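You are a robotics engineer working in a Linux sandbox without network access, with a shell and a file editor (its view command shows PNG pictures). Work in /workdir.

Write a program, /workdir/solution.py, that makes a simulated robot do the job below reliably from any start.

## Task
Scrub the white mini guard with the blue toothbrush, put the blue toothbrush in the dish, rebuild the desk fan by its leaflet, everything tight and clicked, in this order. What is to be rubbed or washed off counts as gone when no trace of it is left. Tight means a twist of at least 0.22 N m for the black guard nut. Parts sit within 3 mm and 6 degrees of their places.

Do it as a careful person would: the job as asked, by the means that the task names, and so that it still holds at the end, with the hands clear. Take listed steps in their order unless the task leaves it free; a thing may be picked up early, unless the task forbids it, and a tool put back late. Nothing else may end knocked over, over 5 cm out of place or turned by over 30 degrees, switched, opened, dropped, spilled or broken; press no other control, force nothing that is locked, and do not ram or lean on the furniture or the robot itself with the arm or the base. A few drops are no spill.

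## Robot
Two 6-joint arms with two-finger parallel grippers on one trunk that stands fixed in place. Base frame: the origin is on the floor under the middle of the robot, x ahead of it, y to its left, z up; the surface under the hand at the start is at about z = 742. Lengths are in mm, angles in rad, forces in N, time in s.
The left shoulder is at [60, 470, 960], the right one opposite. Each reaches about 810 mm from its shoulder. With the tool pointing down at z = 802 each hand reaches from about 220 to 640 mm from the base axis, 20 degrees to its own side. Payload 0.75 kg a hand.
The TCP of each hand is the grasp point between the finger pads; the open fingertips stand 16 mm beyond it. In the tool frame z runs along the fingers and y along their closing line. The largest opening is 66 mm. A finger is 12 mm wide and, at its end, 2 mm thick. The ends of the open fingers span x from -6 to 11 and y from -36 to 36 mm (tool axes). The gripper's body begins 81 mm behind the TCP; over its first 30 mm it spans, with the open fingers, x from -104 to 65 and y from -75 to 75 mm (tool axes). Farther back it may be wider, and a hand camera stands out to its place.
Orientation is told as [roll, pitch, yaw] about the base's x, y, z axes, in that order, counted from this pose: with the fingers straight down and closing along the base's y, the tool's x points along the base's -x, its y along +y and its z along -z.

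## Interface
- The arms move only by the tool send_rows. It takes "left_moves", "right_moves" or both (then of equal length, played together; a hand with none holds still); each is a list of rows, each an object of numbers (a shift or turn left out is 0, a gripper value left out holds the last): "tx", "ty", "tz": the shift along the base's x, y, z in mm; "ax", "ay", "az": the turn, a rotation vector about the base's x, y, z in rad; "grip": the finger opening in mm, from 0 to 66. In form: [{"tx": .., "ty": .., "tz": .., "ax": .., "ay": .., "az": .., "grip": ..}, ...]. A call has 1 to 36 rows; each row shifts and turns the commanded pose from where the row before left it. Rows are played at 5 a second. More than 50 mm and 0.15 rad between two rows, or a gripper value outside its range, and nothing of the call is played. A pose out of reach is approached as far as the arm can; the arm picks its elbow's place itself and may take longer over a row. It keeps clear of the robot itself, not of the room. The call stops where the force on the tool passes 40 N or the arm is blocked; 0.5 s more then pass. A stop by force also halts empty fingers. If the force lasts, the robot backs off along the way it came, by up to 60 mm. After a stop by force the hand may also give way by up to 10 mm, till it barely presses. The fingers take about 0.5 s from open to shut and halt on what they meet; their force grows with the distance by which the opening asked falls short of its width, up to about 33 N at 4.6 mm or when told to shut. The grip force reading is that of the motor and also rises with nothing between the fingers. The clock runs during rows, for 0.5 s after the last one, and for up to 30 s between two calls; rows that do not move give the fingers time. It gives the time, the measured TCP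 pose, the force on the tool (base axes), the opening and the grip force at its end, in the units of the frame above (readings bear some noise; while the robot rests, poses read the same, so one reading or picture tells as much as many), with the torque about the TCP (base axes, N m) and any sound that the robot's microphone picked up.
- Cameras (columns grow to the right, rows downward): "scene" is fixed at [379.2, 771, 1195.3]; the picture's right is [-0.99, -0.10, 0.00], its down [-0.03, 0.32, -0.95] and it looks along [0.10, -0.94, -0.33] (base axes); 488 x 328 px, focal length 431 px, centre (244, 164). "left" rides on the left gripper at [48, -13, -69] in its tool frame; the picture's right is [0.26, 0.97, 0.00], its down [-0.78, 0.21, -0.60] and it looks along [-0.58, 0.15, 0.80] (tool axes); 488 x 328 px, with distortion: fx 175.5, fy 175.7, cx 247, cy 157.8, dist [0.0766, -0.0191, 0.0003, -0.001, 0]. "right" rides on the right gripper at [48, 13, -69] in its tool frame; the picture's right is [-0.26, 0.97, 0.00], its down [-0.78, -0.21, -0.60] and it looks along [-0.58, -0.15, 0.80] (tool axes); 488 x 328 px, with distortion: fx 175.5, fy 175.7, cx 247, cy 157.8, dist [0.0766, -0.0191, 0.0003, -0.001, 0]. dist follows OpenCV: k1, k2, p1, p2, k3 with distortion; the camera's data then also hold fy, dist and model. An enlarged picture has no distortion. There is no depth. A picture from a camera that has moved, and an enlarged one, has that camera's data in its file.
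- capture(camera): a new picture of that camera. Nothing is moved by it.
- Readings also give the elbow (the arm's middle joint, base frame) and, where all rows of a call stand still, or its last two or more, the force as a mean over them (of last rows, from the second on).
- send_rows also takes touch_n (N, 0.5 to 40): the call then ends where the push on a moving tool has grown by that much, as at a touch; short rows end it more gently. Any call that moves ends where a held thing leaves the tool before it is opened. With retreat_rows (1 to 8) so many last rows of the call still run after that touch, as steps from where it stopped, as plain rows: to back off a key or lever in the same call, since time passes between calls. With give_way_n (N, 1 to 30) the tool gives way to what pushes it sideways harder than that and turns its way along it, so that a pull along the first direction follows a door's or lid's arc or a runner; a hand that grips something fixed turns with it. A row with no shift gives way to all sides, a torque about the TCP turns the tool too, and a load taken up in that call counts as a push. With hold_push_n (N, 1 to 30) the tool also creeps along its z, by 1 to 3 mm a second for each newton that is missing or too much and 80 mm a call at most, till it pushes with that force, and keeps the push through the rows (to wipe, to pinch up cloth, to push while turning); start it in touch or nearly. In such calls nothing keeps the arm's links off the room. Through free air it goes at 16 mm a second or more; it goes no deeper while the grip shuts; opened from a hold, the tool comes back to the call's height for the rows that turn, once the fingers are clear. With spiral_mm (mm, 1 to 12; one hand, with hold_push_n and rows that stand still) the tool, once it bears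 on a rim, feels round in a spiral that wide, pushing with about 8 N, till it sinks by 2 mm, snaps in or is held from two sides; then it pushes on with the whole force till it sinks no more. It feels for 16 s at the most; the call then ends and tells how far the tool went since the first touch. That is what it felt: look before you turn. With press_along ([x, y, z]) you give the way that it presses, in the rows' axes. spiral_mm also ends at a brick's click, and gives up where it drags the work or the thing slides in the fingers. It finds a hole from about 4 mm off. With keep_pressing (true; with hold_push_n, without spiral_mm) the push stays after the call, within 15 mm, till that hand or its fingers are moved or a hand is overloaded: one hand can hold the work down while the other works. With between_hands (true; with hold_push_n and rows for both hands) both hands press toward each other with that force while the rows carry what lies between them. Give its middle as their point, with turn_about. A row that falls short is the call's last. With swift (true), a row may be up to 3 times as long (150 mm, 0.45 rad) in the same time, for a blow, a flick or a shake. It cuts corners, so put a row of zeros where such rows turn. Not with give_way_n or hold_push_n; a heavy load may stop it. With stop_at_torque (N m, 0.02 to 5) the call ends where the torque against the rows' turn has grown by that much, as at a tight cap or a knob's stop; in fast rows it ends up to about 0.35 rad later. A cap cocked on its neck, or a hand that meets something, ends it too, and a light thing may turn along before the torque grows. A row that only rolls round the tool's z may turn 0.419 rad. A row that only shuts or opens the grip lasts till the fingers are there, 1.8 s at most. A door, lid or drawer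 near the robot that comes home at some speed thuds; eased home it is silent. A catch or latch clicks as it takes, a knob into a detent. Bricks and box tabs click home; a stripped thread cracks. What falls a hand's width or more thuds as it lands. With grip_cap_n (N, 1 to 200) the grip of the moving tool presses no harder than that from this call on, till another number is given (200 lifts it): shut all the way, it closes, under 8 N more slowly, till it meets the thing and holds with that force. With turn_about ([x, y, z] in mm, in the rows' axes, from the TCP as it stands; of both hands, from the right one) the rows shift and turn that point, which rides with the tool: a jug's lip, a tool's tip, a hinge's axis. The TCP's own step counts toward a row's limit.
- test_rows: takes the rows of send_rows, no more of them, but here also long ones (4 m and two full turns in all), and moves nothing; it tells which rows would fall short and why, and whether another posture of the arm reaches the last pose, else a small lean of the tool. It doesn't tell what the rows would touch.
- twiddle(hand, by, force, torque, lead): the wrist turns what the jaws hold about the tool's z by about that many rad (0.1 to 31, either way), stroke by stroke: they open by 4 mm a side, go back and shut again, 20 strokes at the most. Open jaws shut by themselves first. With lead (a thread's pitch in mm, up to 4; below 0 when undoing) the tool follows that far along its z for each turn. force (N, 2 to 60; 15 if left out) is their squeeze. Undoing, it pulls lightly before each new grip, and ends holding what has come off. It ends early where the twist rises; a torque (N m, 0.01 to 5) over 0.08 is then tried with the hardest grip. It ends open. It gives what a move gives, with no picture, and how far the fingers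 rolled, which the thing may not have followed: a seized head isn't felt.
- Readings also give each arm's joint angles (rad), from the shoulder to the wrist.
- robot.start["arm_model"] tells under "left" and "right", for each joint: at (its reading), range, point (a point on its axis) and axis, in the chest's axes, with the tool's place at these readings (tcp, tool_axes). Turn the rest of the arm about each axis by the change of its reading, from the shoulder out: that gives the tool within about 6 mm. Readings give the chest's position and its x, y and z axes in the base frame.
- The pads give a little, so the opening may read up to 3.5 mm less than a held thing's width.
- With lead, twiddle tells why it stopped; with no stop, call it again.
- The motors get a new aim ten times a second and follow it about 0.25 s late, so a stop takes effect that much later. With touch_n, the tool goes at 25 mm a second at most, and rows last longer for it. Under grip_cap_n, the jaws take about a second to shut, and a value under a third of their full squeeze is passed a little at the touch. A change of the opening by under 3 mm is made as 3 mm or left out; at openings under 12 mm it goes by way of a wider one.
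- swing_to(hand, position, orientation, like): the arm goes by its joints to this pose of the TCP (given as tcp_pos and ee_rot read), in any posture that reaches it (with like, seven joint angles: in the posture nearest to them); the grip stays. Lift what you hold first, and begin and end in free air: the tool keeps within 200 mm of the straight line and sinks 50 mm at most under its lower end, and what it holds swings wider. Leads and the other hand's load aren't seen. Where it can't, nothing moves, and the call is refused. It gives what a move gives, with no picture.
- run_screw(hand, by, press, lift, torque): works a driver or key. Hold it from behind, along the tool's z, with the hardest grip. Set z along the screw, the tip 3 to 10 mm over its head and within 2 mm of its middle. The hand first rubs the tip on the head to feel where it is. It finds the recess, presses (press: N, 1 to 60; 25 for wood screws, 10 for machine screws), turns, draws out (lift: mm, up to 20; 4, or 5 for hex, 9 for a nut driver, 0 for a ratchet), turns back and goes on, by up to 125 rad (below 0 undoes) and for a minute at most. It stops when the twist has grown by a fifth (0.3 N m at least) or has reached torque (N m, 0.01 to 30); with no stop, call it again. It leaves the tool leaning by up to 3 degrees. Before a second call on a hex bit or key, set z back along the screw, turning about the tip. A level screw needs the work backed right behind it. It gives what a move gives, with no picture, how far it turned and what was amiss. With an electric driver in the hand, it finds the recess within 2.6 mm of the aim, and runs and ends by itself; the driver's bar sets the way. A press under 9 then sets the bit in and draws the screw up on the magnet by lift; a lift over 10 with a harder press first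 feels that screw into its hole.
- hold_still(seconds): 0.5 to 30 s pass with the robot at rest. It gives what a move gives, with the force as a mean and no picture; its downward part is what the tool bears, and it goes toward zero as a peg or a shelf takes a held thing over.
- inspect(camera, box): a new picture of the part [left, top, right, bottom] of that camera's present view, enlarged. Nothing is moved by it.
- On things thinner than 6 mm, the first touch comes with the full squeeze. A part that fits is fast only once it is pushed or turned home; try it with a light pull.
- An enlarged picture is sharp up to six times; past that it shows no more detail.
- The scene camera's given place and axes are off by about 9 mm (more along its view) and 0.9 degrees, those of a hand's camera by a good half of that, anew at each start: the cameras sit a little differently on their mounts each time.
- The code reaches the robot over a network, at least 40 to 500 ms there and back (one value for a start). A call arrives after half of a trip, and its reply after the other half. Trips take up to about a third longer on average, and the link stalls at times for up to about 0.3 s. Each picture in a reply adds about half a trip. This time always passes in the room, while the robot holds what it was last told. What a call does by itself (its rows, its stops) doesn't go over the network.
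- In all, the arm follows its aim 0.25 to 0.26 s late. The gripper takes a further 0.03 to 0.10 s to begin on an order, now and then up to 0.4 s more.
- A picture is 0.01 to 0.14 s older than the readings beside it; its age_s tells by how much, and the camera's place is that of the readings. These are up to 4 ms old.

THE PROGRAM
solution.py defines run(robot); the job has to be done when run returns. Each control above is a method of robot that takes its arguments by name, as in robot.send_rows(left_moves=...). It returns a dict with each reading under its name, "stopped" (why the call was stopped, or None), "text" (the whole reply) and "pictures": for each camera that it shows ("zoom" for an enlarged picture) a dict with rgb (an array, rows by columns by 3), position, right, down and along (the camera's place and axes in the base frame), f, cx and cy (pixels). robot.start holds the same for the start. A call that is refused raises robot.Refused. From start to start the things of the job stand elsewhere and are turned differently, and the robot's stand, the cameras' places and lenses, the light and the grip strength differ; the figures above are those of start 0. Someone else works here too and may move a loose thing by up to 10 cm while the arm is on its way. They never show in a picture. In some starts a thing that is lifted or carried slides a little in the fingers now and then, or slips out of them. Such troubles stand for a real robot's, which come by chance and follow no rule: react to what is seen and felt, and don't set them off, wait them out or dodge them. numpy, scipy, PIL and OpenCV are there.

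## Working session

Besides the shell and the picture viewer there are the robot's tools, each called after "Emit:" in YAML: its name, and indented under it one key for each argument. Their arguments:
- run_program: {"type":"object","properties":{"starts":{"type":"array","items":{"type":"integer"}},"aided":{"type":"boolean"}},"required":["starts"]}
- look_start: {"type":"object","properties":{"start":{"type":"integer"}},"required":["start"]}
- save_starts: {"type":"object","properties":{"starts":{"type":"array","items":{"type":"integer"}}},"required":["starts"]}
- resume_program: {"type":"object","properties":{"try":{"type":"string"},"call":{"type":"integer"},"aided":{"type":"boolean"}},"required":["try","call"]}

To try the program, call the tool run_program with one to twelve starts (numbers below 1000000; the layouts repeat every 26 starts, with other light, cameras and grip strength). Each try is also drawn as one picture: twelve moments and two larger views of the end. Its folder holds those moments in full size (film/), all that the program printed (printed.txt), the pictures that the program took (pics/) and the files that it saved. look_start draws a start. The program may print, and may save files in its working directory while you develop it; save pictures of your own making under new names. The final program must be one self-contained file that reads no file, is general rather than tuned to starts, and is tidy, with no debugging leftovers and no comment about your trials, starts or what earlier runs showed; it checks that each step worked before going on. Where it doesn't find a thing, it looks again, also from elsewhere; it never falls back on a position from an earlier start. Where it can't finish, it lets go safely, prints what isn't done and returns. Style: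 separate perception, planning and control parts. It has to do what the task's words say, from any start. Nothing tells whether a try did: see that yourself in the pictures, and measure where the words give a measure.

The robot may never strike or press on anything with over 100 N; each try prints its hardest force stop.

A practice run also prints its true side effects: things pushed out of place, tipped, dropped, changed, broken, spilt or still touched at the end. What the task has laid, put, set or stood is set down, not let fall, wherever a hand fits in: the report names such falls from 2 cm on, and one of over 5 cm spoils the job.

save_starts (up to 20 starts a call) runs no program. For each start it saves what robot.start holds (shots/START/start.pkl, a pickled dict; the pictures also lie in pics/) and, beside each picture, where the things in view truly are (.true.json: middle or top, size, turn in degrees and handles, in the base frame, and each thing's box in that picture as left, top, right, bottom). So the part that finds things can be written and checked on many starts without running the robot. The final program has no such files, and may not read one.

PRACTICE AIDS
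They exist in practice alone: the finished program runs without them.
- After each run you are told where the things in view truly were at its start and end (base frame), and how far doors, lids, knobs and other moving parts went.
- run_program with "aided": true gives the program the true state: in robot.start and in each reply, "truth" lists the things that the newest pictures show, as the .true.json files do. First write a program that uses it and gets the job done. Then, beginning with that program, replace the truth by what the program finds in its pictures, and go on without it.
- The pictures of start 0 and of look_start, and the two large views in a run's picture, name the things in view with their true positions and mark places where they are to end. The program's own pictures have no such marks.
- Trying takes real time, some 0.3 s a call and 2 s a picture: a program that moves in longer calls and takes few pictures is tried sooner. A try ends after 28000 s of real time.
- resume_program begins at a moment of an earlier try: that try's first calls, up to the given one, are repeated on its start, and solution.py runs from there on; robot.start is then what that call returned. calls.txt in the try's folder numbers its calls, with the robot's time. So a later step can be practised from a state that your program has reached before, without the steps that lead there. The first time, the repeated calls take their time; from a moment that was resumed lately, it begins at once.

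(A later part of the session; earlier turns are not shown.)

```bash
cd /workdir && cat src/00_head.py src/10_geometry.py src/35_parts.py src/50_plan.py
```

```text
"""Scrub the white guard, put the toothbrush in the dish and rebuild the desk fan."""

import collections
import dataclasses
import functools
import itertools
import math

import cv2
import numpy as np
from scipy import ndimage, sparse
from scipy.sparse.csgraph import connected_components
from scipy.spatial import ConvexHull
from scipy.spatial.distance import cdist
from scipy.spatial.transform import Rotation


# ======================================================================
# Geometry and arm kinematics
# ======================================================================

UP = np.array([0.0, 0.0, 1.0])
TOOL_DOWN = np.diag([-1.0, 1.0, -1.0])
SIDES = ("left", "right")
TABLE_Z = 742.0
BOTH = (1, -1)


def rot_y(a):
    c, s = math.cos(a), math.sin(a)
    return np.array([[c, 0, s], [0, 1, 0], [-s, 0, c]])


def rot_z(a):
    c, s = math.cos(a), math.sin(a)
    return np.array([[c, -s, 0], [s, c, 0], [0, 0, 1]])


def rot(vector):
    return cv2.Rodrigues(np.array(vector, float))[0]


def rotvec(R):
    return Rotation.from_matrix(R).as_rotvec()


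def pose(R=None, p=(0, 0, 0)):
    T = np.eye(4)
    if R is not None:
        T[:3, :3] = R
    T[:3, 3] = p
    return T


def inverse(T):
    return pose(T[:3, :3].T, -T[:3, :3].T @ T[:3, 3])


def apply(T, points):
    return np.asarray(points, float) @ T[:3, :3].T + T[:3, 3]


def shifted(T, shift):
    return pose(T[:3, :3], T[:3, 3] + shift)


def nudged(T, twist):
    """T shifted by twist[:3] and turned about its own origin by twist[3:], in base axes."""
    return pose(rot(twist[3:]) @ T[:3, :3], T[:3, 3] + twist[:3])


def difference(A, B):
    """The twist that takes B to A."""
    return np.concatenate([A[:3, 3] - B[:3, 3], rotvec(A[:3, :3] @ B[:3, :3].T)])


def norm(v):
    return np.linalg.norm(v, axis=-1)


def unit(v):
    v = np.asarray(v, float)
    return v / np.maximum(np.linalg.norm(v, axis=-1, keepdims=True), 1e-9)


def wrap(angle, period=2 * math.pi):
    return (angle + period / 2) % period - period / 2


def heading(angle):
    return np.array([math.cos(angle), math.sin(angle), 0.0])


def spokes(count):
    return np.array([heading(2 * math.pi * (i + 0.5) / count) for i in range(count)])


def bearing(v):
    return math.atan2(v[1], v[0])


def yaw_of(T):
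    return bearing(T[:3, 0])


def tilt_of(T):
    return math.acos(np.clip(T[2, 2], -1, 1))


def upright(p, yaw=0.0):
    return pose(rot_z(yaw), p)


def tool_rotation(yaw, lean=0.0):
    """Fingers closing level and across `yaw`, their tips leaning that way by `lean`."""
    return rot_z(yaw) @ rot_y(-lean) @ TOOL_DOWN


def pinch(point, lean, yaw=0.0, depth=0.0):
    """The tool pose whose fingertips reach `depth` beyond the point."""
    return pose(tool_rotation(yaw, lean), point) @ pose(p=[-2.5, 0, depth - 16])


PAD = pose(p=[2.5, 0, 10])


def backed(T, distance):
    """A tool pose drawn back along its fingers."""
    return shifted(T, -distance * T[:3, 2])


def raised(T, height):
    return shifted(T, height * UP)


def between(A, B, step, turn_step):
    """Evenly spaced poses from just after A to B."""
    d = difference(B, A)
    n = max(1, math.ceil(norm(d[:3]) / step), math.ceil(norm(d[3:]) / turn_step))
    return [nudged(A, d * (i + 1) / n) for i in range(n)]


class Kinematics:
    """One arm: its nominal chain, and the joint and camera errors that calibration finds."""

    UPPER_ARM, ELBOW_SET, FOREARM, HAND = 305.85, 0.19595, 300.0, 199.8
    LOW = np.array([-3.05, -1.81, 0.04, -3.0, 0.2, -3.0])
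    HIGH = np.array([3.05, 1.22, 3.05, 3.0, 2.15, 3.0])
    CAMERA_MOUNT = {"left": ([-0.5437, -0.4182, 1.2640], [47.7, -12.7, -68.7]),
                    "right": ([-0.4483, -0.5823, 1.7591], [47.7, 12.7, -68.7])}

    def __init__(self, side):
        self.sign = 1 if side == "right" else -1
        self.shoulder = np.array([60.0, -470.0 * self.sign, 960.0])
        turn, place = self.CAMERA_MOUNT[side]
        self.nominal_mount = pose(rot(turn), place)
        self.joint_error = np.zeros(6)
        self.mount_error = np.zeros(6)

    @property
    def mount(self):
        return nudged(self.nominal_mount, self.mount_error)

    def chain(self, q):
        """The tool pose, and a point on and the direction of each joint axis."""
        s = self.sign
        waist = rot_z(s * q[0])
        elbow = self.shoulder + waist @ rot_y(q[1] + self.ELBOW_SET)[:, 2] * self.UPPER_ARM
        forearm = waist @ rot_y(q[1] + q[2])
        wrist = elbow + forearm[:, 2] * self.FOREARM
        rolled = forearm @ rot_z(s * q[3])
        tool = rolled @ rot_y(q[4]) @ rot_z(s * q[5])
        points = np.array([self.shoulder, self.shoulder, elbow, wrist, wrist, wrist])
        axes = np.array([s * UP, waist[:, 1], waist[:, 1], s * forearm[:, 2], rolled[:, 1], s * tool[:, 2]])
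        return pose(tool, wrist + tool[:, 2] * self.HAND), points, axes

    def forward(self, q):
        return self.chain(q)[0]

    def jacobian(self, q, point=None):
        tool, points, axes = self.chain(q)
        point = tool[:3, 3] if point is None else point
        return np.vstack([np.cross(axes, point - points).T, axes.T])

    def wrist(self, T):
        """The wrist's place at this tool pose, from the shoulder."""
        return T[:3, 3] - T[:3, 2] * self.HAND - self.shoulder

    def joints(self, T):
        """Joint angles for a tool pose; out of reach, those of the stretched arm."""
        s, a, b = self.sign, self.UPPER_ARM, self.FOREARM
        w = self.wrist(T)
        bend = math.acos(max(-1.0, min(1.0, (w @ w - a * a - b * b) / (2 * a * b))))
        lift = math.atan2(math.hypot(w[0], w[1]), w[2]) - math.atan2(b * math.sin(bend), a + b * math.cos(bend))
        M = (rot_z(bearing(w)) @ rot_y(lift + bend)).T @ T[:3, :3]
        return np.array([s * bearing(w), lift - self.ELBOW_SET, bend + self.ELBOW_SET,
                         s * math.atan2(M[1, 2], M[0, 2]), math.acos(max(-1.0, min(1.0, M[2, 2]))),
                         s * math.atan2(M[2, 1], -M[2, 0])])


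# ======================================================================
# Perception: the parts, each with its origin under its middle
# ======================================================================

Grasp = collections.namedtuple("Grasp", "tool cost")


@dataclasses.dataclass(eq=False)
class Part:
    name: str
    radius: float
    height: float
    period: float           # the turn after which it looks the same; 0 if it is round
    pattern: list           # marks by which it is found
    edges: np.ndarray       # edges by which it is measured
    solids: list
    grasps: tuple = ()
    width: float = 0.0      # the fingers' opening when they hold it
    opening: float = 0.0    # their opening when they come and go
    lying: np.ndarray = dataclasses.field(default_factory=pose)    # its pose on a level surface


def round_grasps(z, depth, leans, yaws=(0.0,)):
    return tuple(Grasp(pinch([0, 0, z], lean, yaw, depth), 3 * lean ** 2) for lean in leans for yaw in yaws)


MOTOR_TOP, TAB_TOP, PIN_REACH = 94.5, 38.0, 113.0
SMALL_LEANS = (-0.15, 0, 0.15, 0.3, 0.45, 0.6, 0.75)

MOTOR = Part(
    "motor", 80, 144, 2 * math.pi,
    halo(LIGHT, 0.6, 95, 36, 48, 16) + stripe(LIGHT, 0.5, 38, (62, 70, 78), 3, 22),
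    np.vstack([ring(LIGHT, 41.4, MOTOR_TOP, 60, side=FAR), ring(LIGHT, 41.4, MOTOR_TOP, 32, side=NEAR),
               rod(DARK, (0, 0, MOTOR_TOP + 21), (0, 0, MOTOR_TOP + 30), 3, 4)]
              + [rod(DARK, (27 * s, 0, MOTOR_TOP + 1), (27 * s, 0, MOTOR_TOP + 6), 2.5, 2) for s in BOTH]
              + [ring(LIGHT, 2.6, 11.5, 6, 46 * s, 46 * t) for s in BOTH for t in BOTH]),
    [solid(0, 12, half=(58, 58)), solid(0, 66, half=(22, 57)), solid(0, MOTOR_TOP, r=42),
     solid(28, 56, 52, r=12.5), solid(20, 47, 70, r=12.5), solid(9, 37, 86, r=12.5),
     solid(90, 114, r=12), solid(114, 144, r=3), solid(90, 103, half=(27, 0), r=2.5)])

WHITE_GUARD = Part(
    "white mini guard", 122, 38, math.pi,
    halo(LIGHT, 0.5, 3, 31, 44, 10) + halo(LIGHT, 0.4, 3, 19, 5, 6) + stripe(LIGHT, 0.4, 38, (-119, -108, 108, 119), 5, 17),
    np.vstack([ring(LIGHT, 37.1, 2, 48), ring(LIGHT, 100, 36, 48, wire=2.1), ring(LIGHT, 74, 6, 24, wire=1.3)]
              + [flanks(LIGHT, (x, x + 15), 9, TAB_TOP) for x in (103, -118)]
              + [rod(DARK, (PIN_REACH * s, 0, TAB_TOP), (PIN_REACH * s, 0, 46), 3, 4) for s in BOTH]
              + [ring(DARK, 3.4, 2, 8, 27 * s) for s in BOTH]),
    [solid(0, 3, r=37), solid(3, 7, r=75), solid(6, 20, r=93, hole=78), solid(16, 38, r=102, hole=94)]
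    + [solid(33, TAB_TOP, 111 * s, half=(11, 9)) for s in BOTH] + [solid(TAB_TOP, 54, PIN_REACH * s, r=3) for s in BOTH],
    tuple(Grasp(pose(rot_z(0.5 + math.pi * k / 4)) @ pose(rot_y(0.43), [100, 0, 36]) @ pinch([0, 0, 0], lean, s * math.pi / 2, 20),
                8 * lean ** 2) for k in range(4) for s in BOTH for lean in (0, 0.25, 0.5)),
    width=2.1, opening=26)

TEAL_GUARD = Part(
    "teal front guard", 122, 46, math.pi,
    halo(TEAL, 0.4, 3, 100, 109, 16) + stripe(TEAL, 0.5, 3, (-118, -109, 109, 118), 4, 17),
    np.vstack([ring(-TEAL, 14.3, 46, 30), ring(TEAL, 100.3, 2, 48, wire=2.5), ring(TEAL, 74, 25, 16, wire=1.4)]
              + [ring(tone, r, z, 16, PIN_REACH * s, side=side) for s in BOTH
                 for tone, r, z, side in ((TEAL, 9, 4, FAR), (TEAL, 9, 0, NEAR), (-TEAL, 4.1, 4, NEAR))]),
    [solid(0, 12, r=103), solid(10, 22, r=94), solid(20, 28, r=78), solid(26, 33, r=48), solid(32, 46, r=19)]
    + [solid(0, 4, PIN_REACH * s, r=9) for s in BOTH],
    round_grasps(41, 3.5, (0, 0.3, 0.45, 0.6, 0.7, 0.8, 0.9), np.arange(12) * math.pi / 12), width=36, opening=58)

IMPELLER = Part(
    "yellow impeller", 24, 40, 0,
    halo(YELLOW, 0.4, 20, 66, 84, 24) + halo(YELLOW, 0.5, 38, 10, 100, 12),
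    np.vstack([ring(LIGHT, 18, 40, 24, side=NEAR), ring(DARK, 15.8, 40), ring(LIGHT, 10.1, 40, 24), ring(DARK, 3.3, 40, 12)]),
    [solid(0, 40, r=18), solid(1, 22, r=76)],
    round_grasps(33, 6, (0, 0.2, 0.4, 0.55, 0.7, 0.8, 0.9)), width=34.3, opening=56)

NUT = Part(
    "black guard nut", 24, 14, 0,
    halo(BLACK, 0.3, 13, 17, 27, 16) + halo(BLACK, 0.15, 13, 16, 3, 8) + halo(GREY, 0.1, 13, 17, 27, 8),
    drum(BLACK, 20.8, 0, 14, 48), [solid(0, 14, r=21)],
    round_grasps(9, 2.5, SMALL_LEANS), width=40.6, opening=53)

CAP = Part(
    "orange rim cap", 12, 16, 0,
    halo(ORANGE, 0.45, 15, 4, 16) + halo(RED, 0.16, 15, 4, 16),
    drum(ORANGE, 7.9, 0, 15), [solid(0, 16, r=8)],
    round_grasps(10.5, 3, SMALL_LEANS), width=14.8, opening=26)

BRUSH_HEAD = np.array([85.0, 0.0, 8.7])
BRISTLE_TIP = np.array([94.0, 0.0, 3.0])

BRUSH_SECTIONS = [(-92, 23.5, 1.9, 1.6), (-82, 23.6, 4.4, 3.1), (-70, 23.8, 6.0, 4.4), (-55, 23.9, 7.1, 4.8),
                  (-31, 23.8, 5.9, 4.4), (-9, 24.0, 6.9, 3.8), (10, 23.7, 5.0, 3.6), (21, 21.7, 3.5, 3.2),
                  (32, 17.3, 3.4, 2.9), (40, 14.5, 3.5, 2.9), (56, 13.8, 3.9, 2.5), (68, 13.5, 6.4, 2.5), (87, 13.3, 6.5, 2.7)]

BRUSH = Part(
    "blue toothbrush", 98, 28, 2 * math.pi,
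    stripe(BLUE, 0.9, 20, (-80, -60, -40, -20, 0), 3, 14) + stripe(BLUE, 0.9, 11, (45, 68, 84), 1.5, 14)
    + marks(BLUE, 0.8, 20, [(-82, 0), (84, 0), (-42, 5), (-42, -5)], [(-106, 0), (108, 0), (42, 6), (42, -6)]),
    np.vstack([spine(BLUE, BRUSH_SECTIONS, 5), ring(BLUE, 5.5, 14, 16, 88.5)[[-3, -2, -1, 0, 1, 2]],
               ring(BLUE, 1.0, 23.2, 8, -93.3)[3:5]]),
    [solid(20, 28, x, half=(6, 0), r=6) for x in (-83, -59, -35, -11, 13)]
    + [solid(12, 23, 35, half=(6, 0), r=4), solid(11, 17, 55, half=(6, 0), r=4), solid(3, 17, 80, half=(9, 0), r=6)],
    tuple(Grasp(pinch(BRUSH_HEAD, lean, math.pi), 20 * abs(lean - 0.03)) for lean in np.arange(0.1, -0.3, -0.07)),
    width=11.0, opening=28, lying=pose(rot_y(-0.11), [0, 0, -9]))

DISH = Part(
    "dish", 116, 13, math.pi,
    stripe(LIGHT, 0.4, 3, (-90, -45, 0, 45, 90), 17, 35)
    + marks(LIGHT, 0.4, 3, [(99 * s, 10 * t) for s in BOTH for t in BOTH], [(119 * s, 10 * t) for s in BOTH for t in BOTH]),
    np.vstack([rod(LIGHT, (-100, 28 * s, 12), (100, 28 * s, 12), 1.3, 12) for s in BOTH]
              + [rod(LIGHT, (111 * s, -20, 12), (111 * s, 20, 12), 1.3, 5) for s in BOTH]),
    [solid(0, 3, half=(110, 27)), solid(0, 13, half=(100, 17), r=13, hole=7)])

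BRUSH_REST = [solid(0, 6, -26, half=(47, 13)), solid(0, 19, -66, half=(4, 13)), solid(0, 19, 10, half=(4, 13))]

# The leaflets and the other jobs' gear stand round the mat; both are given from the motor.
MAT = np.array([[-170.0, -185.0], [350.0, 420.0]])
SURROUNDINGS = [block((foot + step, 600), ys, 1.75 * next_step)
                for foot, ys in ((348, (-112, 316)), (196, (447, 900)))
                for step, next_step in itertools.pairwise((0, 15, 35, 60, 85, 115, 160))]
SURROUNDINGS += [block((-170, 55), (432, 900), 30), solid(0, 9, 120, 467, r=35), solid(0, 68, 120, 467, r=27),
                 solid(0, 150, 120, 467, r=12), block((-60, 600), (570, 900), 105),
                 block((-10, 600), (-900, -210), 10), block((-10, 600), (-900, -360), 80)]
ROBOT_STAND = block((-300, 182), (-700, 700), 835)


# ======================================================================
# Planning: postures and routes
# ======================================================================

class Trouble(Exception):
    """A step did not go as planned; it may be tried again."""


REACH = 600.0
ROUTE_MARGIN = 22.0


@functools.lru_cache(maxsize=None)
def hand_points(opening):
    """Points on the gripper's surface, in the tool frame."""
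    points = [(x, s * (opening / 2 + y), z) for s in BOTH
              for z, back, front, thick in ((16, -3, 8, 2), (8, -6, 10, 6), (0, -9, 13, 10), (-20, -17, 19, 16), (-44, -27, 27, 24))
              for x, y in ((back, 0), (front, 0), (back / 2, thick), (front / 2, thick))]
    points += [(s * x, y, z) for s in BOTH for x, z in ((18, -75), (30, -95)) for y in (-75, -45, -15, 15, 45, 75)]
    points += [(x, s * 24, z) for s in BOTH for x, z in ((50, -68), (65, -79), (65, -95), (-55, -92), (-82, -92), (-106, -92), (-114, -135))]
    return np.vstack([points] + [38 * spokes(6) + z * UP for z in (-130, -175, -225)])


def strain(kin, T):
    """How awkward a tool pose is for an arm; infinite if the arm can't take it."""
    stretch = math.hypot(*kin.wrist(T))
    if stretch > REACH:
        return math.inf
    q = kin.joints(T)
    if (q < kin.LOW).any() or (q > kin.HIGH).any():
        return math.inf
    return (max(0.0, stretch - 550) / 28) ** 2 + 0.15 * (q[3] ** 2 + q[5] ** 2) + 20 * max(0.0, 0.5 - q[4]) ** 2


def crowding(points, solids, wanted=12.0):
    """A cost that grows as the points come nearer to the solids than is wanted."""
    return float(((np.maximum(0, wanted - gaps(points, solids)) / wanted) ** 3).sum()) * 12


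def posture_cost(kin, T, opening, solids, floor):
    """The cost of bringing the hand to T along its fingers and of lifting it from there."""
    if math.hypot(*(kin.wrist(T) + 25 * UP)) > REACH or (cost := strain(kin, T)) == math.inf:
        return math.inf
    points = apply(T, hand_points(opening))
    fingers = hand_points(opening)[:, 2] > -50
    if points[fingers, 2].min() < floor + 1 or points[~fingers, 2].min() < floor + 12:
        return math.inf
    tight = crowding(np.vstack([points, points - 30 * T[:3, 2]]), solids)
    return math.inf if tight > 12 and gaps(points, solids).min() < -0.5 else cost + tight


def within_reach(kin, T, slack=0.5):
    """T, drawn in level toward the shoulder if the arm is too short for it."""
    wrist = kin.wrist(T)
    share = math.sqrt(max(0.0, (REACH + slack) ** 2 - wrist[2] ** 2)) / norm(wrist[:2])
    return shifted(T, wrist * [1, 1, 0] * min(0.0, share - 1))


def vertical(kin, T, z):
    """Poses from T up to the height z."""
    return [within_reach(kin, P) for P in [T] + between(T, raised(T, max(0.0, z - T[2, 3])), 10, 1)]


def sweep(kin, A, B):
    """Poses from A to B that keep a held thing level, turning the way that suits the wrist."""
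    def split(T):
        M = T[:3, :3] @ TOOL_DOWN
        yaw = math.atan2(M[1, 0] - M[0, 1], M[0, 0] + M[1, 1])
        return np.r_[T[:3, 3], rotvec(rot_z(-yaw) @ M), yaw]

    def poses(turn):
        count = 2 + int(max(norm(b[:3] - a[:3]) / 14, norm(b[3:6] - a[3:6]) / 0.05, abs(turn) / 0.1))
        return [within_reach(kin, pose(rot_z(v[6]) @ rot(v[3:6]) @ TOOL_DOWN, v[:3]))
                for v in np.linspace(a, np.r_[b[:6], a[6] + turn], count)]

    a, b = split(A), split(B)
    short = wrap(b[6] - a[6])
    for turn in (short, short - math.copysign(2 * math.pi, short)):
        path = poses(turn)
        if np.abs(np.diff([kin.joints(T) for T in path], axis=0)).max() < 1.2:
            return path
    return None


def way_out(kin, T, points, solids):
    """The pose beside T, or T itself, from which the hand can rise most freely."""
    def cost(shift):
        start = within_reach(kin, shifted(T, shift))
        path = between(T, start, 10, 1) + vertical(kin, start, TABLE_Z + 210)[1:]
        return sum(crowding(apply(P, points), solids, 9.0) for P in path) + 0.02 * norm(shift)

    nearest = np.min([gaps(apply(P, points), solids) for P in vertical(kin, T, TABLE_Z + 210)], axis=0)
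    if (nearest > np.minimum(gaps(apply(T, points), solids) - 1, 6)).all():
        return T
    shifts = [np.zeros(3)] + [d * way + 3 * UP for d in (15, 35, 60, 90) for way in spokes(12)]
    return within_reach(kin, shifted(T, min(shifts, key=cost)))


def route(kin, start, goal, points, solids, floor):
    """Legs of poses that take these points of the tool from start to goal, no higher than need be."""
    ends = [way_out(kin, T, points, solids) for T in (start, goal)]
    solids = np.vstack([solids, block((0, 1500), (-1500, 1500), floor)])
    best, legs = -math.inf, None
    for z in np.arange(min(start[2, 3], goal[2, 3], 1090), 1100, 15):
        up, down = (vertical(kin, T, z) for T in ends)
        across = sweep(kin, up[-1], down[-1])
        if across is None:
            continue
        room = gaps(np.vstack([apply(T, points) for T in across]), solids).min()
        if room > best + 1:
            best, legs = room, [[start, up[0]], up, across, down[::-1], [down[0], goal]]
        if room >= ROUTE_MARGIN:
            break
    if best < 3:
        raise Trouble("there is no free way for the hand")
    return [leg for leg in legs if norm(difference(leg[0], leg[-1]) * [1, 1, 1, 100, 100, 100]) > 0.5]


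def vantage(kin, target, distance, points, solids, turn=0.0, lean=0.0, aim=0.13):
    """A free tool pose from which the hand's camera sees the target, about as turned and leaning as asked."""
    def view_from(yaw, slant, far):
        R = tool_rotation(bearing(target - kin.shoulder) + yaw, slant)
        return pose(R, target - R @ (kin.mount[:3, 3] + far * unit([-aim, -0.04 * kin.sign, 1])))

    def cost(choice):
        T = view_from(*choice)
        away = 12 * (choice[0] - turn) ** 2 + 25 * (choice[1] - lean) ** 2 + (choice[2] - distance) / 12
        return away + strain(kin, T) + 4 * crowding(apply(T, points), solids, 35.0)

    choice = min(itertools.product((turn, turn * 0.6, turn * 0.3), np.arange(-0.1, 1.0, 0.1),
                                   distance + np.array([0, 30, 70, 120])), key=cost)
    return within_reach(kin, view_from(*choice))


# ======================================================================
# Planning: which hand takes what, how, and by way of where
# ======================================================================

Leg = collections.namedtuple("Leg", "cost side grasp start end")
Stroke = collections.namedtuple("Stroke", "cost ends hand handle")


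def alike(part, T, count):
    """The poses in which a part lies just as it does at T; so many if it is round."""
    return [T @ pose(rot_z(turn)) for turn in np.arange(0, 2 * math.pi - 0.01, part.period or 2 * math.pi / count)]


def least(holds):
    return min((cost for cost, _ in holds.values()), default=math.inf)


class Planner:
    FERRY_COST = 7.0

    def __init__(self, bench, kins):
        self.bench, self.kins = bench, kins

    def holds(self, part, T, solids, yaws=60, sides=SIDES):
        """For each hand and grasp that can hold a part lying at T: the least cost, and the pose that has it."""
        found, poses, floor = {}, alike(part, T, yaws), self.bench.floor(T[:3, 3])
        solids = solids[gaps(apply(T, [50 * UP]), solids) < 160 + part.radius]
        for side in sides:
            for index, grasp in enumerate(part.grasps):
                costs = [posture_cost(self.kins[side], P @ grasp.tool, part.opening, solids, floor) for P in poses]
                if min(costs) < math.inf:
                    found[side, index] = (min(costs) + grasp.cost / 2, poses[int(np.argmin(costs))])
        return found

    @staticmethod
    def best_leg(part, taking, leaving):
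        legs = [Leg(taking[key][0] + leaving[key][0], key[0], part.grasps[key[1]], taking[key][1], leaving[key][1])
                for key in taking if key in leaving]
        return min(legs, key=lambda leg: leg.cost, default=Leg(math.inf, None, None, None, None))

    def spots(self, part, solids):
        """Free places on the mat for a part, well apart, each with its cost."""
        corner, points, found = self.bench.motor.pose[:2, 3] + MAT + [[35, 20], [-110, -20]], outline(part.solids), []
        for yaw in np.arange(0, part.period or 0.1, math.pi / 6):
            poses = [self.bench.standing(p, yaw) @ part.lying for p in itertools.product(*(np.arange(a, b, 16) for a, b in corner.T))]
            room = np.array([gaps(apply(T, points), solids).min() for T in poses])
            chosen = []
            for i in np.argsort(-room):
                if room[i] > 9 and all(norm(poses[i][:2, 3] - T[:2, 3]) > 35 for T, _ in chosen):
                    chosen.append((poses[i], 25 / room[i]))
            found += chosen
        return found

    def by_way_of_mat(self, thing, seat, solids, later, sides=SIDES):
        """The best leg to a place on the mat, costed with the leg that goes on from there among `later` solids."""
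        part = thing.part
        taking, seating = self.holds(part, thing.pose, solids), self.holds(part, seat, later, sides=sides)
        best = self.best_leg(part, {}, {})
        for spot, cost in self.spots(part, later):
            onward = self.holds(part, spot, later, 16)
            cost += self.FERRY_COST + min(self.best_leg(part, onward, seating).cost,
                                          math.inf if later is solids else least(onward) + 2 * self.FERRY_COST)
            if cost < best.cost:
                leg = self.best_leg(part, taking, onward if later is solids else self.holds(part, spot, solids, 16))
                best = min(best, leg._replace(cost=leg.cost + cost), key=lambda leg: leg.cost)
        return best

    def next_leg(self, thing, seat, sides):
        """The next carry that brings a thing toward its seat, and whether it ends there."""
        part, solids = thing.part, self.bench.solids(thing)
        direct = self.best_leg(part, self.holds(part, thing.pose, solids), self.holds(part, seat, solids, sides=sides))
        if direct.cost > self.FERRY_COST + 3:
            ferry = self.by_way_of_mat(thing, seat, solids, solids, sides)
            if ferry.cost < direct.cost:
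                return ferry, False
        if direct.cost == math.inf:
            raise Trouble(f"no hand can bring the {part.name} to its place")
        return direct, True

    def clearing_leg(self, thing, seat, cover):
        """A carry that takes a thing out from where `cover` will overhang it; None if it can stay."""
        solids = self.bench.solids(thing)
        later = np.vstack([solids, cover])
        now, then = (least(self.holds(thing.part, thing.pose, s)) for s in (solids, later))
        above = apply(thing.pose, np.outer(np.arange(0, 200, 10), UP))
        if then < now + 3 and gaps(above, cover).min() > thing.part.radius + 20:
            return None
        leg = self.by_way_of_mat(thing, seat, solids, later)
        return leg if leg.cost < math.inf else None

    def resting_place(self, thing, side, held):
        """Where a hand can best set down a thing as it holds it now."""
        part, solids = thing.part, self.bench.solids(thing)

        def cost(T):
            return posture_cost(self.kins[side], T @ held, part.opening, solids, self.bench.floor(T[:3, 3]))

        if part is not BRUSH and tilt_of(thing.came_from) < 0.05 and cost(thing.came_from) < 8:
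            return thing.came_from
        options = [(extra + cost(T), T) for spot, extra in self.spots(part, solids) for T in alike(part, spot, 12)]
        lowest, place = min(options, key=lambda option: option[0], default=(math.inf, None))
        return place if lowest < math.inf else thing.came_from

    def fingertip_press(self, thing):
        """The hand and tool pose with which shut fingers best touch the top of a part."""
        top, solids = apply(thing.pose, thing.part.height * UP), self.bench.solids(thing)
        options = [(side, lean, pose(tool_rotation(yaw, lean), top) @ pose(p=[-min(7.0, 2.5 + 25 * lean), 0, -16]))
                   for side in SIDES for lean in np.arange(0, 0.8, 0.1) for yaw in np.arange(-3, 3, 0.25)]
        side, _, T = min(options, key=lambda o: 10 * o[1] ** 2 + posture_cost(self.kins[o[0]], o[2], 0, solids, TABLE_Z))
        return side, T

    def scrubbing_leg(self):
        """A carry of the white guard to where it can be turned and both hands reach it well; None if it can stay."""
        guard, solids = self.bench.white, self.bench.solids(self.bench.white, self.bench.brush)
        swept = np.vstack([outline(WHITE_GUARD.solids[:4]), 123 * spokes(40) + 33 * UP])

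        def cost(T):
            left, right = (norm((T[:3, 3] - kin.shoulder)[:2]) for kin in self.kins.values())
            excess = np.maximum(0, [left - 510, right - 660, 370 - T[0, 3], 2 * min(400 - T[0, 3], left - 445)])
            return 2 * crowding(apply(T, swept), solids, 30.0) + excess @ excess / 25 ** 2

        spots = [self.bench.standing(p, yaw_of(guard.pose)) for p in itertools.product(range(320, 520, 10), range(0, 280, 10))]
        spot = min(spots, key=cost)
        if cost(guard.pose) < cost(spot) + 1.5:
            return None
        leg = self.best_leg(WHITE_GUARD, *(self.holds(WHITE_GUARD, T, solids) for T in (guard.pose, spot)))
        return leg if leg.cost < math.inf else None

    def strokes(self, place, sector, held):
        """The ways, best first, for the right hand to brush a sector of the white guard with only the bristles touching.

        They run toward the shoulder and away from it, since the arm gives way sideways.
        """
        kin, middle = self.kins["right"], apply(place, 54 * spokes(SECTORS)[sector] + 3.5 * UP)
        solids = np.vstack([self.bench.solids(self.bench.brush, self.bench.white), placed(WHITE_GUARD.solids[2:], place)])
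        solids = solids[gaps(middle[None], solids) < 200]
        shapes = apply(held, hand_points(BRUSH.width)), outline(BRUSH.solids[:-1])
        homeward, found = bearing(kin.shoulder - middle), []
        for turn, tilt in itertools.product(np.arange(-1, 1.1, 0.25), np.arange(0.3, 0.8, 0.08)):
            R = rot_z(homeward + turn) @ rot_y(tilt)
            ends = [pose(R, middle + 12.5 * s * heading(homeward) - R @ BRISTLE_TIP) for s in BOTH]
            cost = strain(kin, ends[1] @ held) + 15 * (tilt - 0.45) ** 2
            if cost < 8:
                hand, handle = (np.vstack([apply(T, points) for T in ends]) for points in shapes)
                cost += 2 * crowding(handle, solids, 18.0) + 2 * crowding(hand, solids, 9.0)
                found.append(Stroke(cost, ends, np.vstack([hand, hand + 50 * UP]), np.vstack([handle, handle + 50 * UP])))
        return sorted((stroke for stroke in found if stroke.cost < 8), key=lambda stroke: stroke.cost)

    def scrubbing_hold(self, held, dusty):
        """How the left hand is to grip and turn the white guard, and the strokes for which it then leaves room.

        Clockwise turns are preferred, so that one hold after another brings all sectors round.
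        """
        guard, kin = self.bench.white, self.kins["left"]
        solids, floor = self.bench.solids(guard, self.bench.brush), self.bench.floor(guard.middle)
        places = {step: guard.pose @ pose(rot_z(step * math.pi / 8)) for step in range(-7, 3)}
        ways = functools.cache(lambda step, sector: self.strokes(places[step], sector, held))
        options = []
        for half, grasp, steps in itertools.product((0, math.pi), WHITE_GUARD.grasps, (range(0, -8, -1), range(3))):
            grasp = grasp._replace(tool=pose(rot_z(half)) @ grasp.tool)
            tool, worst = guard.pose @ grasp.tool, 0.0
            for step in steps:
                before, tool = kin.joints(tool), places[step] @ grasp.tool
                worst = max(worst, posture_cost(kin, tool, WHITE_GUARD.opening, solids, floor))
                if worst > 10 or abs(kin.joints(tool)[5]) > 2.8 or np.abs(kin.joints(tool) - before).max() > 1.5:
                    break
                holder = apply(tool, hand_points(2))
                free = [next((way for way in ways(step, sector) if cdist(holder, way.handle).min() > 30
                              and cdist(holder, way.hand).min() > 44), None) for sector in dusty]
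                strokes = [way for way in free if way is not None]
                cost = worst + grasp.cost + 2 * step + sum(way.cost - 16 for way in strokes)
                options.append((Leg(cost, "left", grasp, guard.pose, places[step]), strokes))
        if not options:
            raise Trouble("the left hand can't hold the white guard")
        return min(options, key=lambda option: option[0].cost)
```

```bash
cd /workdir && cat src/60_arm.py src/70_hands.py
```

```text
# ======================================================================
# Control: the arms
# ======================================================================

class Link:
    """The robot, its newest readings and the sounds that it has heard."""

    MAX_ROWS = 36

    def __init__(self, robot):
        self.robot = robot
        self.readings = robot.start
        self.sounds = []

    def call(self, name, **arguments):
        try:
            reply = getattr(self.robot, name)(**arguments)
        except self.robot.Refused as refusal:
            raise Trouble(f"the robot refused {name}: {refusal}") from refusal
        if "left_tcp_pos" in reply:
            self.readings = reply
        if reply.get("heard"):
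            self.sounds.append(str(reply["heard"]))
        return reply

    def play(self, aims, rest=0, **options):
        """Sends each arm through its commanded poses; returns why that was stopped, or None."""
        rows = {arm: arm.rows(poses) for arm, poses in aims.items()}
        count = max(map(len, rows.values())) + rest
        for queue in rows.values():
            queue += [(queue[-1][0], {})] * (count - len(queue))
        for first in range(0, count, self.MAX_ROWS):
            batch = {arm: queue[first:first + self.MAX_ROWS] for arm, queue in rows.items()}
            moves = {f"{arm.side}_moves": [row for _, row in queue] for arm, queue in batch.items()}
            stopped = self.call("send_rows", **moves, **options)["stopped"]
            for arm, queue in batch.items():
                arm.command = arm.read_pose if stopped else queue[-1][0]
            if stopped:
                return stopped
        return None


def eased(count):
    """Shares of a way, one for each row, that start and end gently."""
    u = (np.arange(count) + 1) / count
    return 0.4 * u + 0.6 * u * u * (3 - 2 * u)


class Arm:
    """Moves one hand in true poses, making up for its joints' sag and friction."""

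    STIFFNESS = np.array([43.0, 265.0, 227.0, 78.0, 37.0, 10.4])
    STEADY_BOX = [70, 0, 418, 234]

    def __init__(self, link, side):
        self.link, self.side = link, side
        self.kin = Kinematics(side)
        self.lens = Lens(link.robot.start["pictures"][side])
        self.parking = pose(tool_rotation(0), [300, -450 * self.kin.sign, 1010])
        self.command = None
        self.lead = np.zeros(6)
        self.load = None
        self.grasp = None

    def reading(self, name):
        return self.link.readings[f"{self.side}_{name}"]

    @property
    def read_pose(self):
        return pose(Rotation.from_euler("xyz", self.reading("ee_rot")).as_matrix() @ TOOL_DOWN, self.reading("tcp_pos"))

    @property
    def joints(self):
        return self.kin.joints(self.read_pose) + self.kin.joint_error

    @property
    def pose(self):
        return self.kin.forward(self.joints)

    @property
    def opening(self):
        return self.reading("gripper_width")

    @property
    def points(self):
        """Points on the hand and on what it holds, in the tool frame."""
        points = hand_points(round(self.opening))
        return points if self.load is None else np.vstack([points, apply(inverse(self.grasp), outline(self.load.part.solids))])

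    def sag_and_band(self, q):
        """Middle and half width of the range by which a joint's aim leads it without moving it."""
        tool, points, axes = self.kin.chain(q)
        masses = (0.8 * (points[1] + 0.7 * (points[2] - points[1])) + 0.75 * (points[2] + 0.62 * (points[3] - points[2]))
                  + 0.85 * (points[3] + 75 * tool[:3, 2]) - 2.4 * points[1])
        torque = np.cross(masses, -9.81 * UP) @ axes[1] / 1000
        return np.array([0, -2.8 * torque, -6, 0, 0, 0]) / 1000, np.array([2, 2 * abs(torque) + 0.5, 8, 3, 4, 2]) / 1000

    def anchor(self):
        """Gives the arm an aim that is known to the program, where it stands."""
        q = self.kin.joints(self.read_pose)
        aim = self.kin.forward(q + self.sag_and_band(q)[0])
        self.link.call("swing_to", hand=self.side, position=aim[:3, 3].tolist(),
                       orientation=Rotation.from_matrix(aim[:3, :3] @ TOOL_DOWN).as_euler("xyz").tolist())
        self.command = aim

    def aims(self, joint_path):
        """Commanded poses that take the arm through these true joint angles."""
        out, before = [], self.joints
        for q in joint_path:
            sag, band = self.sag_and_band(q)
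            self.lead = np.clip(self.lead + (q - before) / 0.001, -1, 1)
            out.append(self.kin.forward(q - self.kin.joint_error + sag + 0.7 * band * self.lead))
            before = q
        return out

    def rows(self, aims):
        out, before = [], self.command
        for aim in aims:
            for T in between(before, aim, 48.0, 0.145):
                out.append((T, as_row(difference(T, before))))
                before = T
        return out

    def send(self, aims, rest=0):
        stopped = self.link.play({self: aims}, rest)
        if stopped:
            raise Trouble(f"the {self.side} hand was stopped: {stopped}")

    def follow(self, path, speed):
        """Goes along closely spaced poses, at `speed` mm a row."""
        joints = np.array([self.kin.joints(T) for T in path])
        if np.abs(np.diff(joints, axis=0)).max() > 1.2:
            raise Trouble(f"the {self.side} wrist would have to flip")
        steps = np.maximum(norm(np.diff([T[:3, 3] for T in path], axis=0)), 230 * np.abs(np.diff(joints, axis=0)).max(1))
        way = np.r_[0, np.cumsum(steps)]
        stations = way[-1] * eased(math.ceil(way[-1] / speed) + 1)
        self.send(self.aims(np.column_stack([np.interp(stations, way, q) for q in joints.T])))

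    def line(self, T, speed=12.0):
        self.follow([self.pose] + [within_reach(self.kin, P, 3) for P in between(self.pose, T, 8, 0.05)], speed)

    def settle(self, T, tolerance=0.5):
        """Eases the hand onto a pose nearby, against its joints' friction; the height matters least."""
        scale = np.array([1, 1, 0.5, 60, 60, 60])
        for slack in tolerance * np.linspace(1, 2.8, 12):
            error = difference(T, self.pose)
            if norm((error * scale)[:3]) < slack and norm(error[3:]) < 0.024 * slack:
                return
            q = self.joints
            sag, band = self.sag_and_band(q)
            J = self.kin.jacobian(q) * scale[:, None]
            damping = np.diag([120, 60, 60, 10, 10, 10]) * (1.0 if norm((error * scale)[:3]) < 2.5 else 0.2)
            step = np.linalg.solve(J.T @ J + damping ** 2, J.T @ (error * scale))
            lead = self.kin.joints(self.command) + self.kin.joint_error - q - sag
            way = np.sign(step) * (np.abs(step) * norm(J.T) > 0.15)
            lead = np.where(way != 0, way * np.clip(way * lead + 0.08 * band, 0.55 * band, 2 * band) + step, 0.7 * lead)
            self.lead = np.clip(lead / band, -1, 1)
            self.send([self.kin.forward(q + sag + lead - self.kin.joint_error)])

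    def reach(self, T, speed=8.0, tolerance=0.5):
        self.line(T, speed)
        self.settle(T, tolerance)

    def relax(self):
        """Takes the push off whatever the hand bears on."""
        self.lead[:] = 0
        self.send(self.aims([self.joints]))

    def yielding(self):
        """How far the joints' aims must lead for each newton with which the fingertips are to press down."""
        return self.kin.jacobian(self.joints, apply(self.pose, [0, 0, 14]))[2] / -1000 / self.STIFFNESS

    def press(self, limit, done):
        """Presses straight down where the hand touches, harder and harder until `done` or the limit in N."""
        start = self.pose
        self.line(raised(start, -4), 3)
        pushed, lowered = self.yielding(), self.kin.joints(raised(self.pose, -1)) - self.joints
        aim = self.kin.joints(self.command)
        for force in np.arange(3, 1.4 * limit, 3):
            if done() or norm(self.reading("ft_force")) > limit or norm(difference(self.pose, start)[:3]) > 5:
                break
            self.send([self.kin.forward(aim + force * (0.72 * pushed + 0.35 * lowered))])
        self.relax()

    def roll(self, angle, step, sink=0.0, **options):
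        """Turns the hand about its fingers' axis; returns why that was stopped, or None."""
        count = math.ceil(abs(angle) / step) or 1
        twist = np.outer([sink, angle], self.command[:3, 2]).ravel()
        stopped = self.link.call("send_rows", **{f"{self.side}_moves": [as_row(twist / count)] * count}, **options)["stopped"]
        self.command = self.read_pose if stopped else nudged(self.command, twist)
        return stopped

    def set_fingers(self, opening, force=200):
        rows = [{"grip": float(opening)}] + [{}] * (1 if opening else 2)
        if self.link.call("send_rows", **{f"{self.side}_moves": rows}, grip_cap_n=force)["stopped"]:
            self.command = self.read_pose

    def pause(self):
        self.link.call("hold_still", seconds=0.5)

    def picture(self):
        return View(self.link.call("capture", camera=self.side)["pictures"][self.side], self.kin, self.opening)

    def enlarged(self, box):
        return View(self.link.call("inspect", camera=self.side, box=box)["pictures"]["zoom"], self.kin, self.opening)

    def close_up(self, point, radius):
        """An enlarged picture of what lies within the radius of a point."""
        ahead = apply(inverse(self.pose @ self.kin.mount), point)
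        across = unit(np.cross([0, 1, 0], ahead))
        down = unit(np.cross(ahead, across))
        pixels = self.lens.project(ahead + radius * np.array([across, -across, down, -down]))
        low = np.clip(pixels.min(0), 0, self.lens.size - 60)
        high = np.clip(pixels.max(0), low + 55, self.lens.size)
        return self.enlarged([int(v) for v in (*low, *high)])


def as_row(twist):
    return dict(zip(("tx", "ty", "tz", "ax", "ay", "az"), twist.tolist()))


# ======================================================================
# Control: looking at things and handling them
# ======================================================================

class Lost(Trouble):
    """A thing is not where it was last seen."""

    def __init__(self, thing):
        super().__init__(f"the {thing.part.name} is not where it was")
        thing.lost = True


# The left camera's place, the point that it looks at and the hand's yaw; the right arm mirrors them.
SURVEY = [((300, 200, 1090), (430, 0), 1.1), ((450, 330, 1060), (480, 100), 0.8), ((240, 300, 1050), (560, 150), 0.5),
          ((330, 230, 1150), (620, -40), 0.2), ((470, 220, 1080), (620, 200), 0.0), ((250, 220, 1040), (400, -60), -0.2),
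          ((330, 400, 1080), (500, 80), -0.5), ((260, 330, 1140), (560, -20), -0.8), ((500, 330, 1060), (560, 0), -1.1),
          ((380, 260, 1050), (400, 200), -1.4), ((300, 420, 1100), (560, 200), -1.6), ((520, 300, 1120), (420, -20), -1.9),
          ((400, 330, 1060), (330, 40), -2.3), ((460, 280, 1100), (520, 120), -2.7)]
BRUSH_PARKING = pose(tool_rotation(0.5), [300, -270, 990])
GOOD_FIT = 0.4


def survey_pose(kin, eye, target, yaw):
    mirror = np.array([1, -kin.sign, 1])
    R = tool_rotation(-yaw * kin.sign)
    looks, wanted = R @ unit([-0.3, -0.1 * kin.sign, 0.96]), unit(mirror * (np.r_[target, 750] - eye))
    R = rot(unit(np.cross(looks, wanted)) * math.acos(looks @ wanted)) @ R
    return pose(R, mirror * eye - R @ kin.nominal_mount[:3, 3])


class Hands:
    """What both arms can do with the things on the bench."""

    def __init__(self, robot):
        self.link = Link(robot)
        self.arms = {side: Arm(self.link, side) for side in SIDES}
        self.bench = Bench()
        self.planner = Planner(self.bench, {side: arm.kin for side, arm in self.arms.items()})

    def obstacles(self, arm):
        """The solids that an arm has to keep clear of, the other hand among them."""
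        other = next(a for a in self.arms.values() if a is not arm)
        hand = [solid(z - 20, z + 20, x, y, r=20) for x, y, z in apply(other.pose, hand_points(round(other.opening))[::2])]
        return np.vstack([self.bench.solids(arm.load, other.load), hand])

    def travel(self, arm, goal):
        for leg in route(arm.kin, arm.pose, goal, arm.points, self.obstacles(arm), self.bench.floor(goal[:3, 3])):
            arm.follow(leg, 24 if arm.load else 34)

    def park(self, arm):
        goal = BRUSH_PARKING if arm.load is self.bench.brush and arm.side == "right" else arm.parking
        if norm(difference(arm.pose, goal)[:3]) > 40:
            self.travel(arm, goal)

    def use(self, side):
        """An arm, once the other one is out of its way."""
        for arm in self.arms.values():
            if arm.side != side:
                self.park(arm)
        return self.arms[side]

    def holder(self, thing):
        return next((arm for arm in self.arms.values() if arm.load is thing), None)

    # ---- looking

    def survey(self, shift=0.0):
        """Wide and narrow views of the whole bench from every empty hand."""
        arms, wide, narrow = [arm for arm in self.arms.values() if arm.load is None], [], []
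        for arm in arms:
            if arm.opening < 60:
                arm.set_fingers(66)
        for eye, target, yaw in SURVEY:
            ways = {arm: arm.kin.joints(survey_pose(arm.kin, np.add(eye, [0, shift, 0]), target, yaw)) - arm.joints for arm in arms}
            shares = eased(3 + int(max(np.abs(way * [13, 13, 11, 7, 9, 8]).max() for way in ways.values())))
            self.link.play({arm: arm.aims(arm.joints + np.outer(shares, way)) for arm, way in ways.items()}, rest=2)
            wide += [arm.picture() for arm in arms]
            narrow += [arm.enlarged(Arm.STEADY_BOX) for arm in arms]
        return wide, narrow

    def get_bearings(self):
        """Calibrates the arms and finds the things."""
        for arm in self.arms.values():
            arm.anchor()
        wide, narrow, missing = [], [], self.bench.things
        for shift in (0, 40, 80):
            views = self.survey(shift)
            wide, narrow = wide + views[0], narrow + views[1]
            if calibrate(narrow, [arm.kin for arm in self.arms.values()]) < 1.5:
                for view in wide:
                    view.place()
                missing = self.bench.take_stock(wide, narrow)
            for arm in self.arms.values():
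                self.park(arm)
            if not missing:
                self.bench.furnish()
                return
        raise Trouble("not found: " + ", ".join(thing.part.name for thing in missing))

    def face(self, arm, target, distance, turn=0.0, lean=0.0, aim=0.13):
        self.travel(arm, vantage(arm.kin, target, distance, arm.points, self.obstacles(arm), turn, lean, aim))
        arm.pause()

    @staticmethod
    def glance(arm, thing):
        return arm.close_up(thing.middle, thing.part.radius + 16)

    @staticmethod
    def match(thing, views, freedom, reach=10.0):
        """Corrects a thing's pose by these views of it; returns how far it was off."""
        fit = fit_edges(thing.part.edges, thing.pose, views, freedom, reach)
        if min(fit.share, fit.turn_share + 0.15) < GOOD_FIT:
            raise Lost(thing)
        off, thing.pose = norm(difference(fit.pose, thing.pose)[:3]), fit.pose
        return off

    def measure(self, arm, thing, freedom):
        """Corrects a thing's pose by close views from two sides."""
        views = []
        for turn in (-0.8, 0.8):
            self.face(arm, thing.middle, 150 + 0.8 * thing.part.radius, turn, 0.35, 0.2)
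            views.append(self.glance(arm, thing))
        self.match(thing, views, freedom)

    def search(self, thing):
        """Looks for a lost thing round where it was last seen, then all over the bench."""
        centre = self.bench.standing(thing.middle)[:3, 3]
        arm = self.use(min(self.arms.values(), key=lambda a: norm(centre - a.kin.shoulder)).side)
        if arm.load is None:
            arm.set_fingers(66)
        wide, narrow = [], []
        for turn, lean in ((-1.4, 0.1), (-0.6, 0.2), (0.0, -0.1), (0.6, 0.2), (1.4, 0.1)):
            self.face(arm, centre, 360, turn, lean, 0.33)
            wide.append(arm.picture())
            narrow.append(arm.enlarged(Arm.STEADY_BOX))
        mosaic = Mosaic(wide, centre[:2] - 260, centre[:2] + 260, centre[2])
        if not self.bench.find(thing, mosaic, narrow, lambda points: norm((points - centre)[..., :2]) < 140):
            for arm in self.arms.values():
                self.park(arm)
            wide, narrow = self.survey()
            if not self.bench.find(thing, Mosaic(wide, *Bench.AREA, centre[2]), narrow, self.bench.on_mat):
                raise Trouble(f"the {thing.part.name} can't be found")
        thing.lost = False

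    def check_grasp(self, arm):
        """Sees how the held thing sits in the fingers by now."""
        thing = arm.load
        thing.pose = arm.pose @ inverse(arm.grasp)
        self.match_held(arm, [self.glance(arm, thing)])

    @staticmethod
    def match_held(arm, views):
        thing, best = arm.load, Fit(None)
        pad = arm.pose @ PAD
        for pivot in (0, 0.12, -0.12, 0.24, -0.24, 0.38, -0.38, 0.55, -0.55):
            guess = pad @ pose(rot_y(pivot)) @ inverse(pad) @ thing.pose
            fit = fit_edges(thing.part.edges, guess, views, play_in_fingers(arm.pose, guess[:3, 3]), 12)
            if fit.share > 1.15 * best.share:
                best = fit
            if best.share > 0.65:
                break
        if best.share < GOOD_FIT:
            raise Trouble(f"the {thing.part.name} does not sit in the fingers as it should")
        thing.pose, arm.grasp = best.pose, inverse(best.pose) @ arm.pose

    # ---- handling

    def take(self, arm, thing, grasp, freedom):
        """Closes in on a thing from just before it, and grips it."""
        arm.reach(backed(thing.pose @ grasp.tool, 16), 12, 1.5)
        self.match(thing, [self.glance(arm, thing)], freedom, 6)
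        arm.reach(thing.pose @ grasp.tool, 6, 0.7)
        arm.set_fingers(0)
        missed = apply(inverse(thing.pose @ grasp.tool), arm.pose[:3, 3])
        if arm.opening < 0.5 or abs(arm.opening - thing.part.width) > 3.5:
            arm.set_fingers(thing.part.opening)
            arm.line(backed(arm.pose, 40))
            raise Lost(thing)
        arm.load, arm.grasp = thing, grasp.tool @ pose(p=missed * [1, 0, 1])

    @staticmethod
    def release(arm, place=None):
        """Lets go of a thing that rests at a known place, or else just where the hand has it."""
        thing = arm.load
        thing.pose = arm.pose @ inverse(arm.grasp) if place is None else place
        arm.relax()
        arm.set_fingers(thing.part.opening)
        arm.load = None
        arm.line(backed(arm.pose, 40))

    def pick(self, thing, leg):
        arm, thing.pose = self.use(leg.side), leg.start
        turn = 0.04 if thing.part.period else 0.001
        arm.set_fingers(thing.part.opening)
        self.travel(arm, backed(thing.pose @ leg.grasp.tool, 55))
        arm.pause()
        self.match(thing, [self.glance(arm, thing)], leeway(5, 0.5, 0.005, turn), 13)
        self.take(arm, thing, leg.grasp, leeway(2, 0.3, 0.003, turn / 4))
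        thing.came_from = thing.pose
        arm.line(raised(arm.pose, 3), 3)
        return arm

    def set_down(self, arm, place):
        self.travel(arm, raised(place @ arm.grasp, 22))
        arm.settle(raised(place @ arm.grasp, 22), 2)
        self.check_grasp(arm)
        arm.reach(raised(place @ arm.grasp, 6), 8, 1.5)
        arm.line(raised(place @ arm.grasp, -1.5), 3)
        self.release(arm, place)

    def put_back(self, thing):
        """Sets a thing down, if a hand holds it."""
        if arm := self.holder(thing):
            self.set_down(self.use(arm.side), self.planner.resting_place(thing, arm.side, arm.grasp))

    def turn_in_place(self, arm, turn):
        """Turns a thing that has just been picked up, low over the mat, and goes on holding it down there."""
        thing = arm.load
        start, end = thing.pose, thing.pose @ turn
        arm.follow([arm.pose] + [raised(T, 9) @ arm.grasp for T in [start] + between(start, end, 10, 0.06)], 18)
        self.check_grasp(arm)
        arm.reach(raised(end @ arm.grasp, 4), 6, 2)
        arm.line(raised(end @ arm.grasp, -2), 3)
        thing.pose = thing.came_from = end

    def fit_on(self, arm, seat, gates):
        """Threads the held part onto its seat, lining it up at each of the heights where something enters it."""
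        top = gates[0] + 3
        self.travel(arm, raised(seat @ arm.grasp, top + 10))
        for offset in [np.zeros(3), np.zeros(3), *(1.6 * spokes(5))]:
            arm.settle(raised(seat @ arm.grasp, top + 10), 2)
            self.check_grasp(arm)
            if self.descend(arm, shifted(seat, offset) @ arm.grasp, gates):
                self.check_grasp(arm)
                if arm.load.pose[2, 3] - seat[2, 3] < 4:
                    return
            arm.line(raised(seat @ arm.grasp, top + 10), 6)
        raise Trouble(f"the {arm.load.part.name} does not go onto its seat")

    @staticmethod
    def descend(arm, goal, gates):
        """Lowers the hand to the goal past each gate; tells whether nothing held it up."""
        for gate in gates:
            arm.reach(raised(goal, gate + 3), 6)
            arm.line(raised(goal, gate - 9), 3)
            if arm.pose[2, 3] - goal[2, 3] > gate - 4:
                return False
        arm.line(raised(goal, -2.5), 4)
        return True

    def recover(self):
        """After trouble: notes what has left the fingers, and lifts the hands clear."""
        for arm in self.arms.values():
            if arm.load is not None:
                arm.pause()
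                arm.load.pose, arm.load.lost = arm.pose @ inverse(arm.grasp), False
                if arm.opening < 0.4 * arm.load.part.width:
                    arm.load.lost, arm.load = True, None
            if arm.pose[2, 3] < 940:
                arm.line(raised(arm.pose, 15) if arm.load else backed(arm.pose, 40), 8)
```

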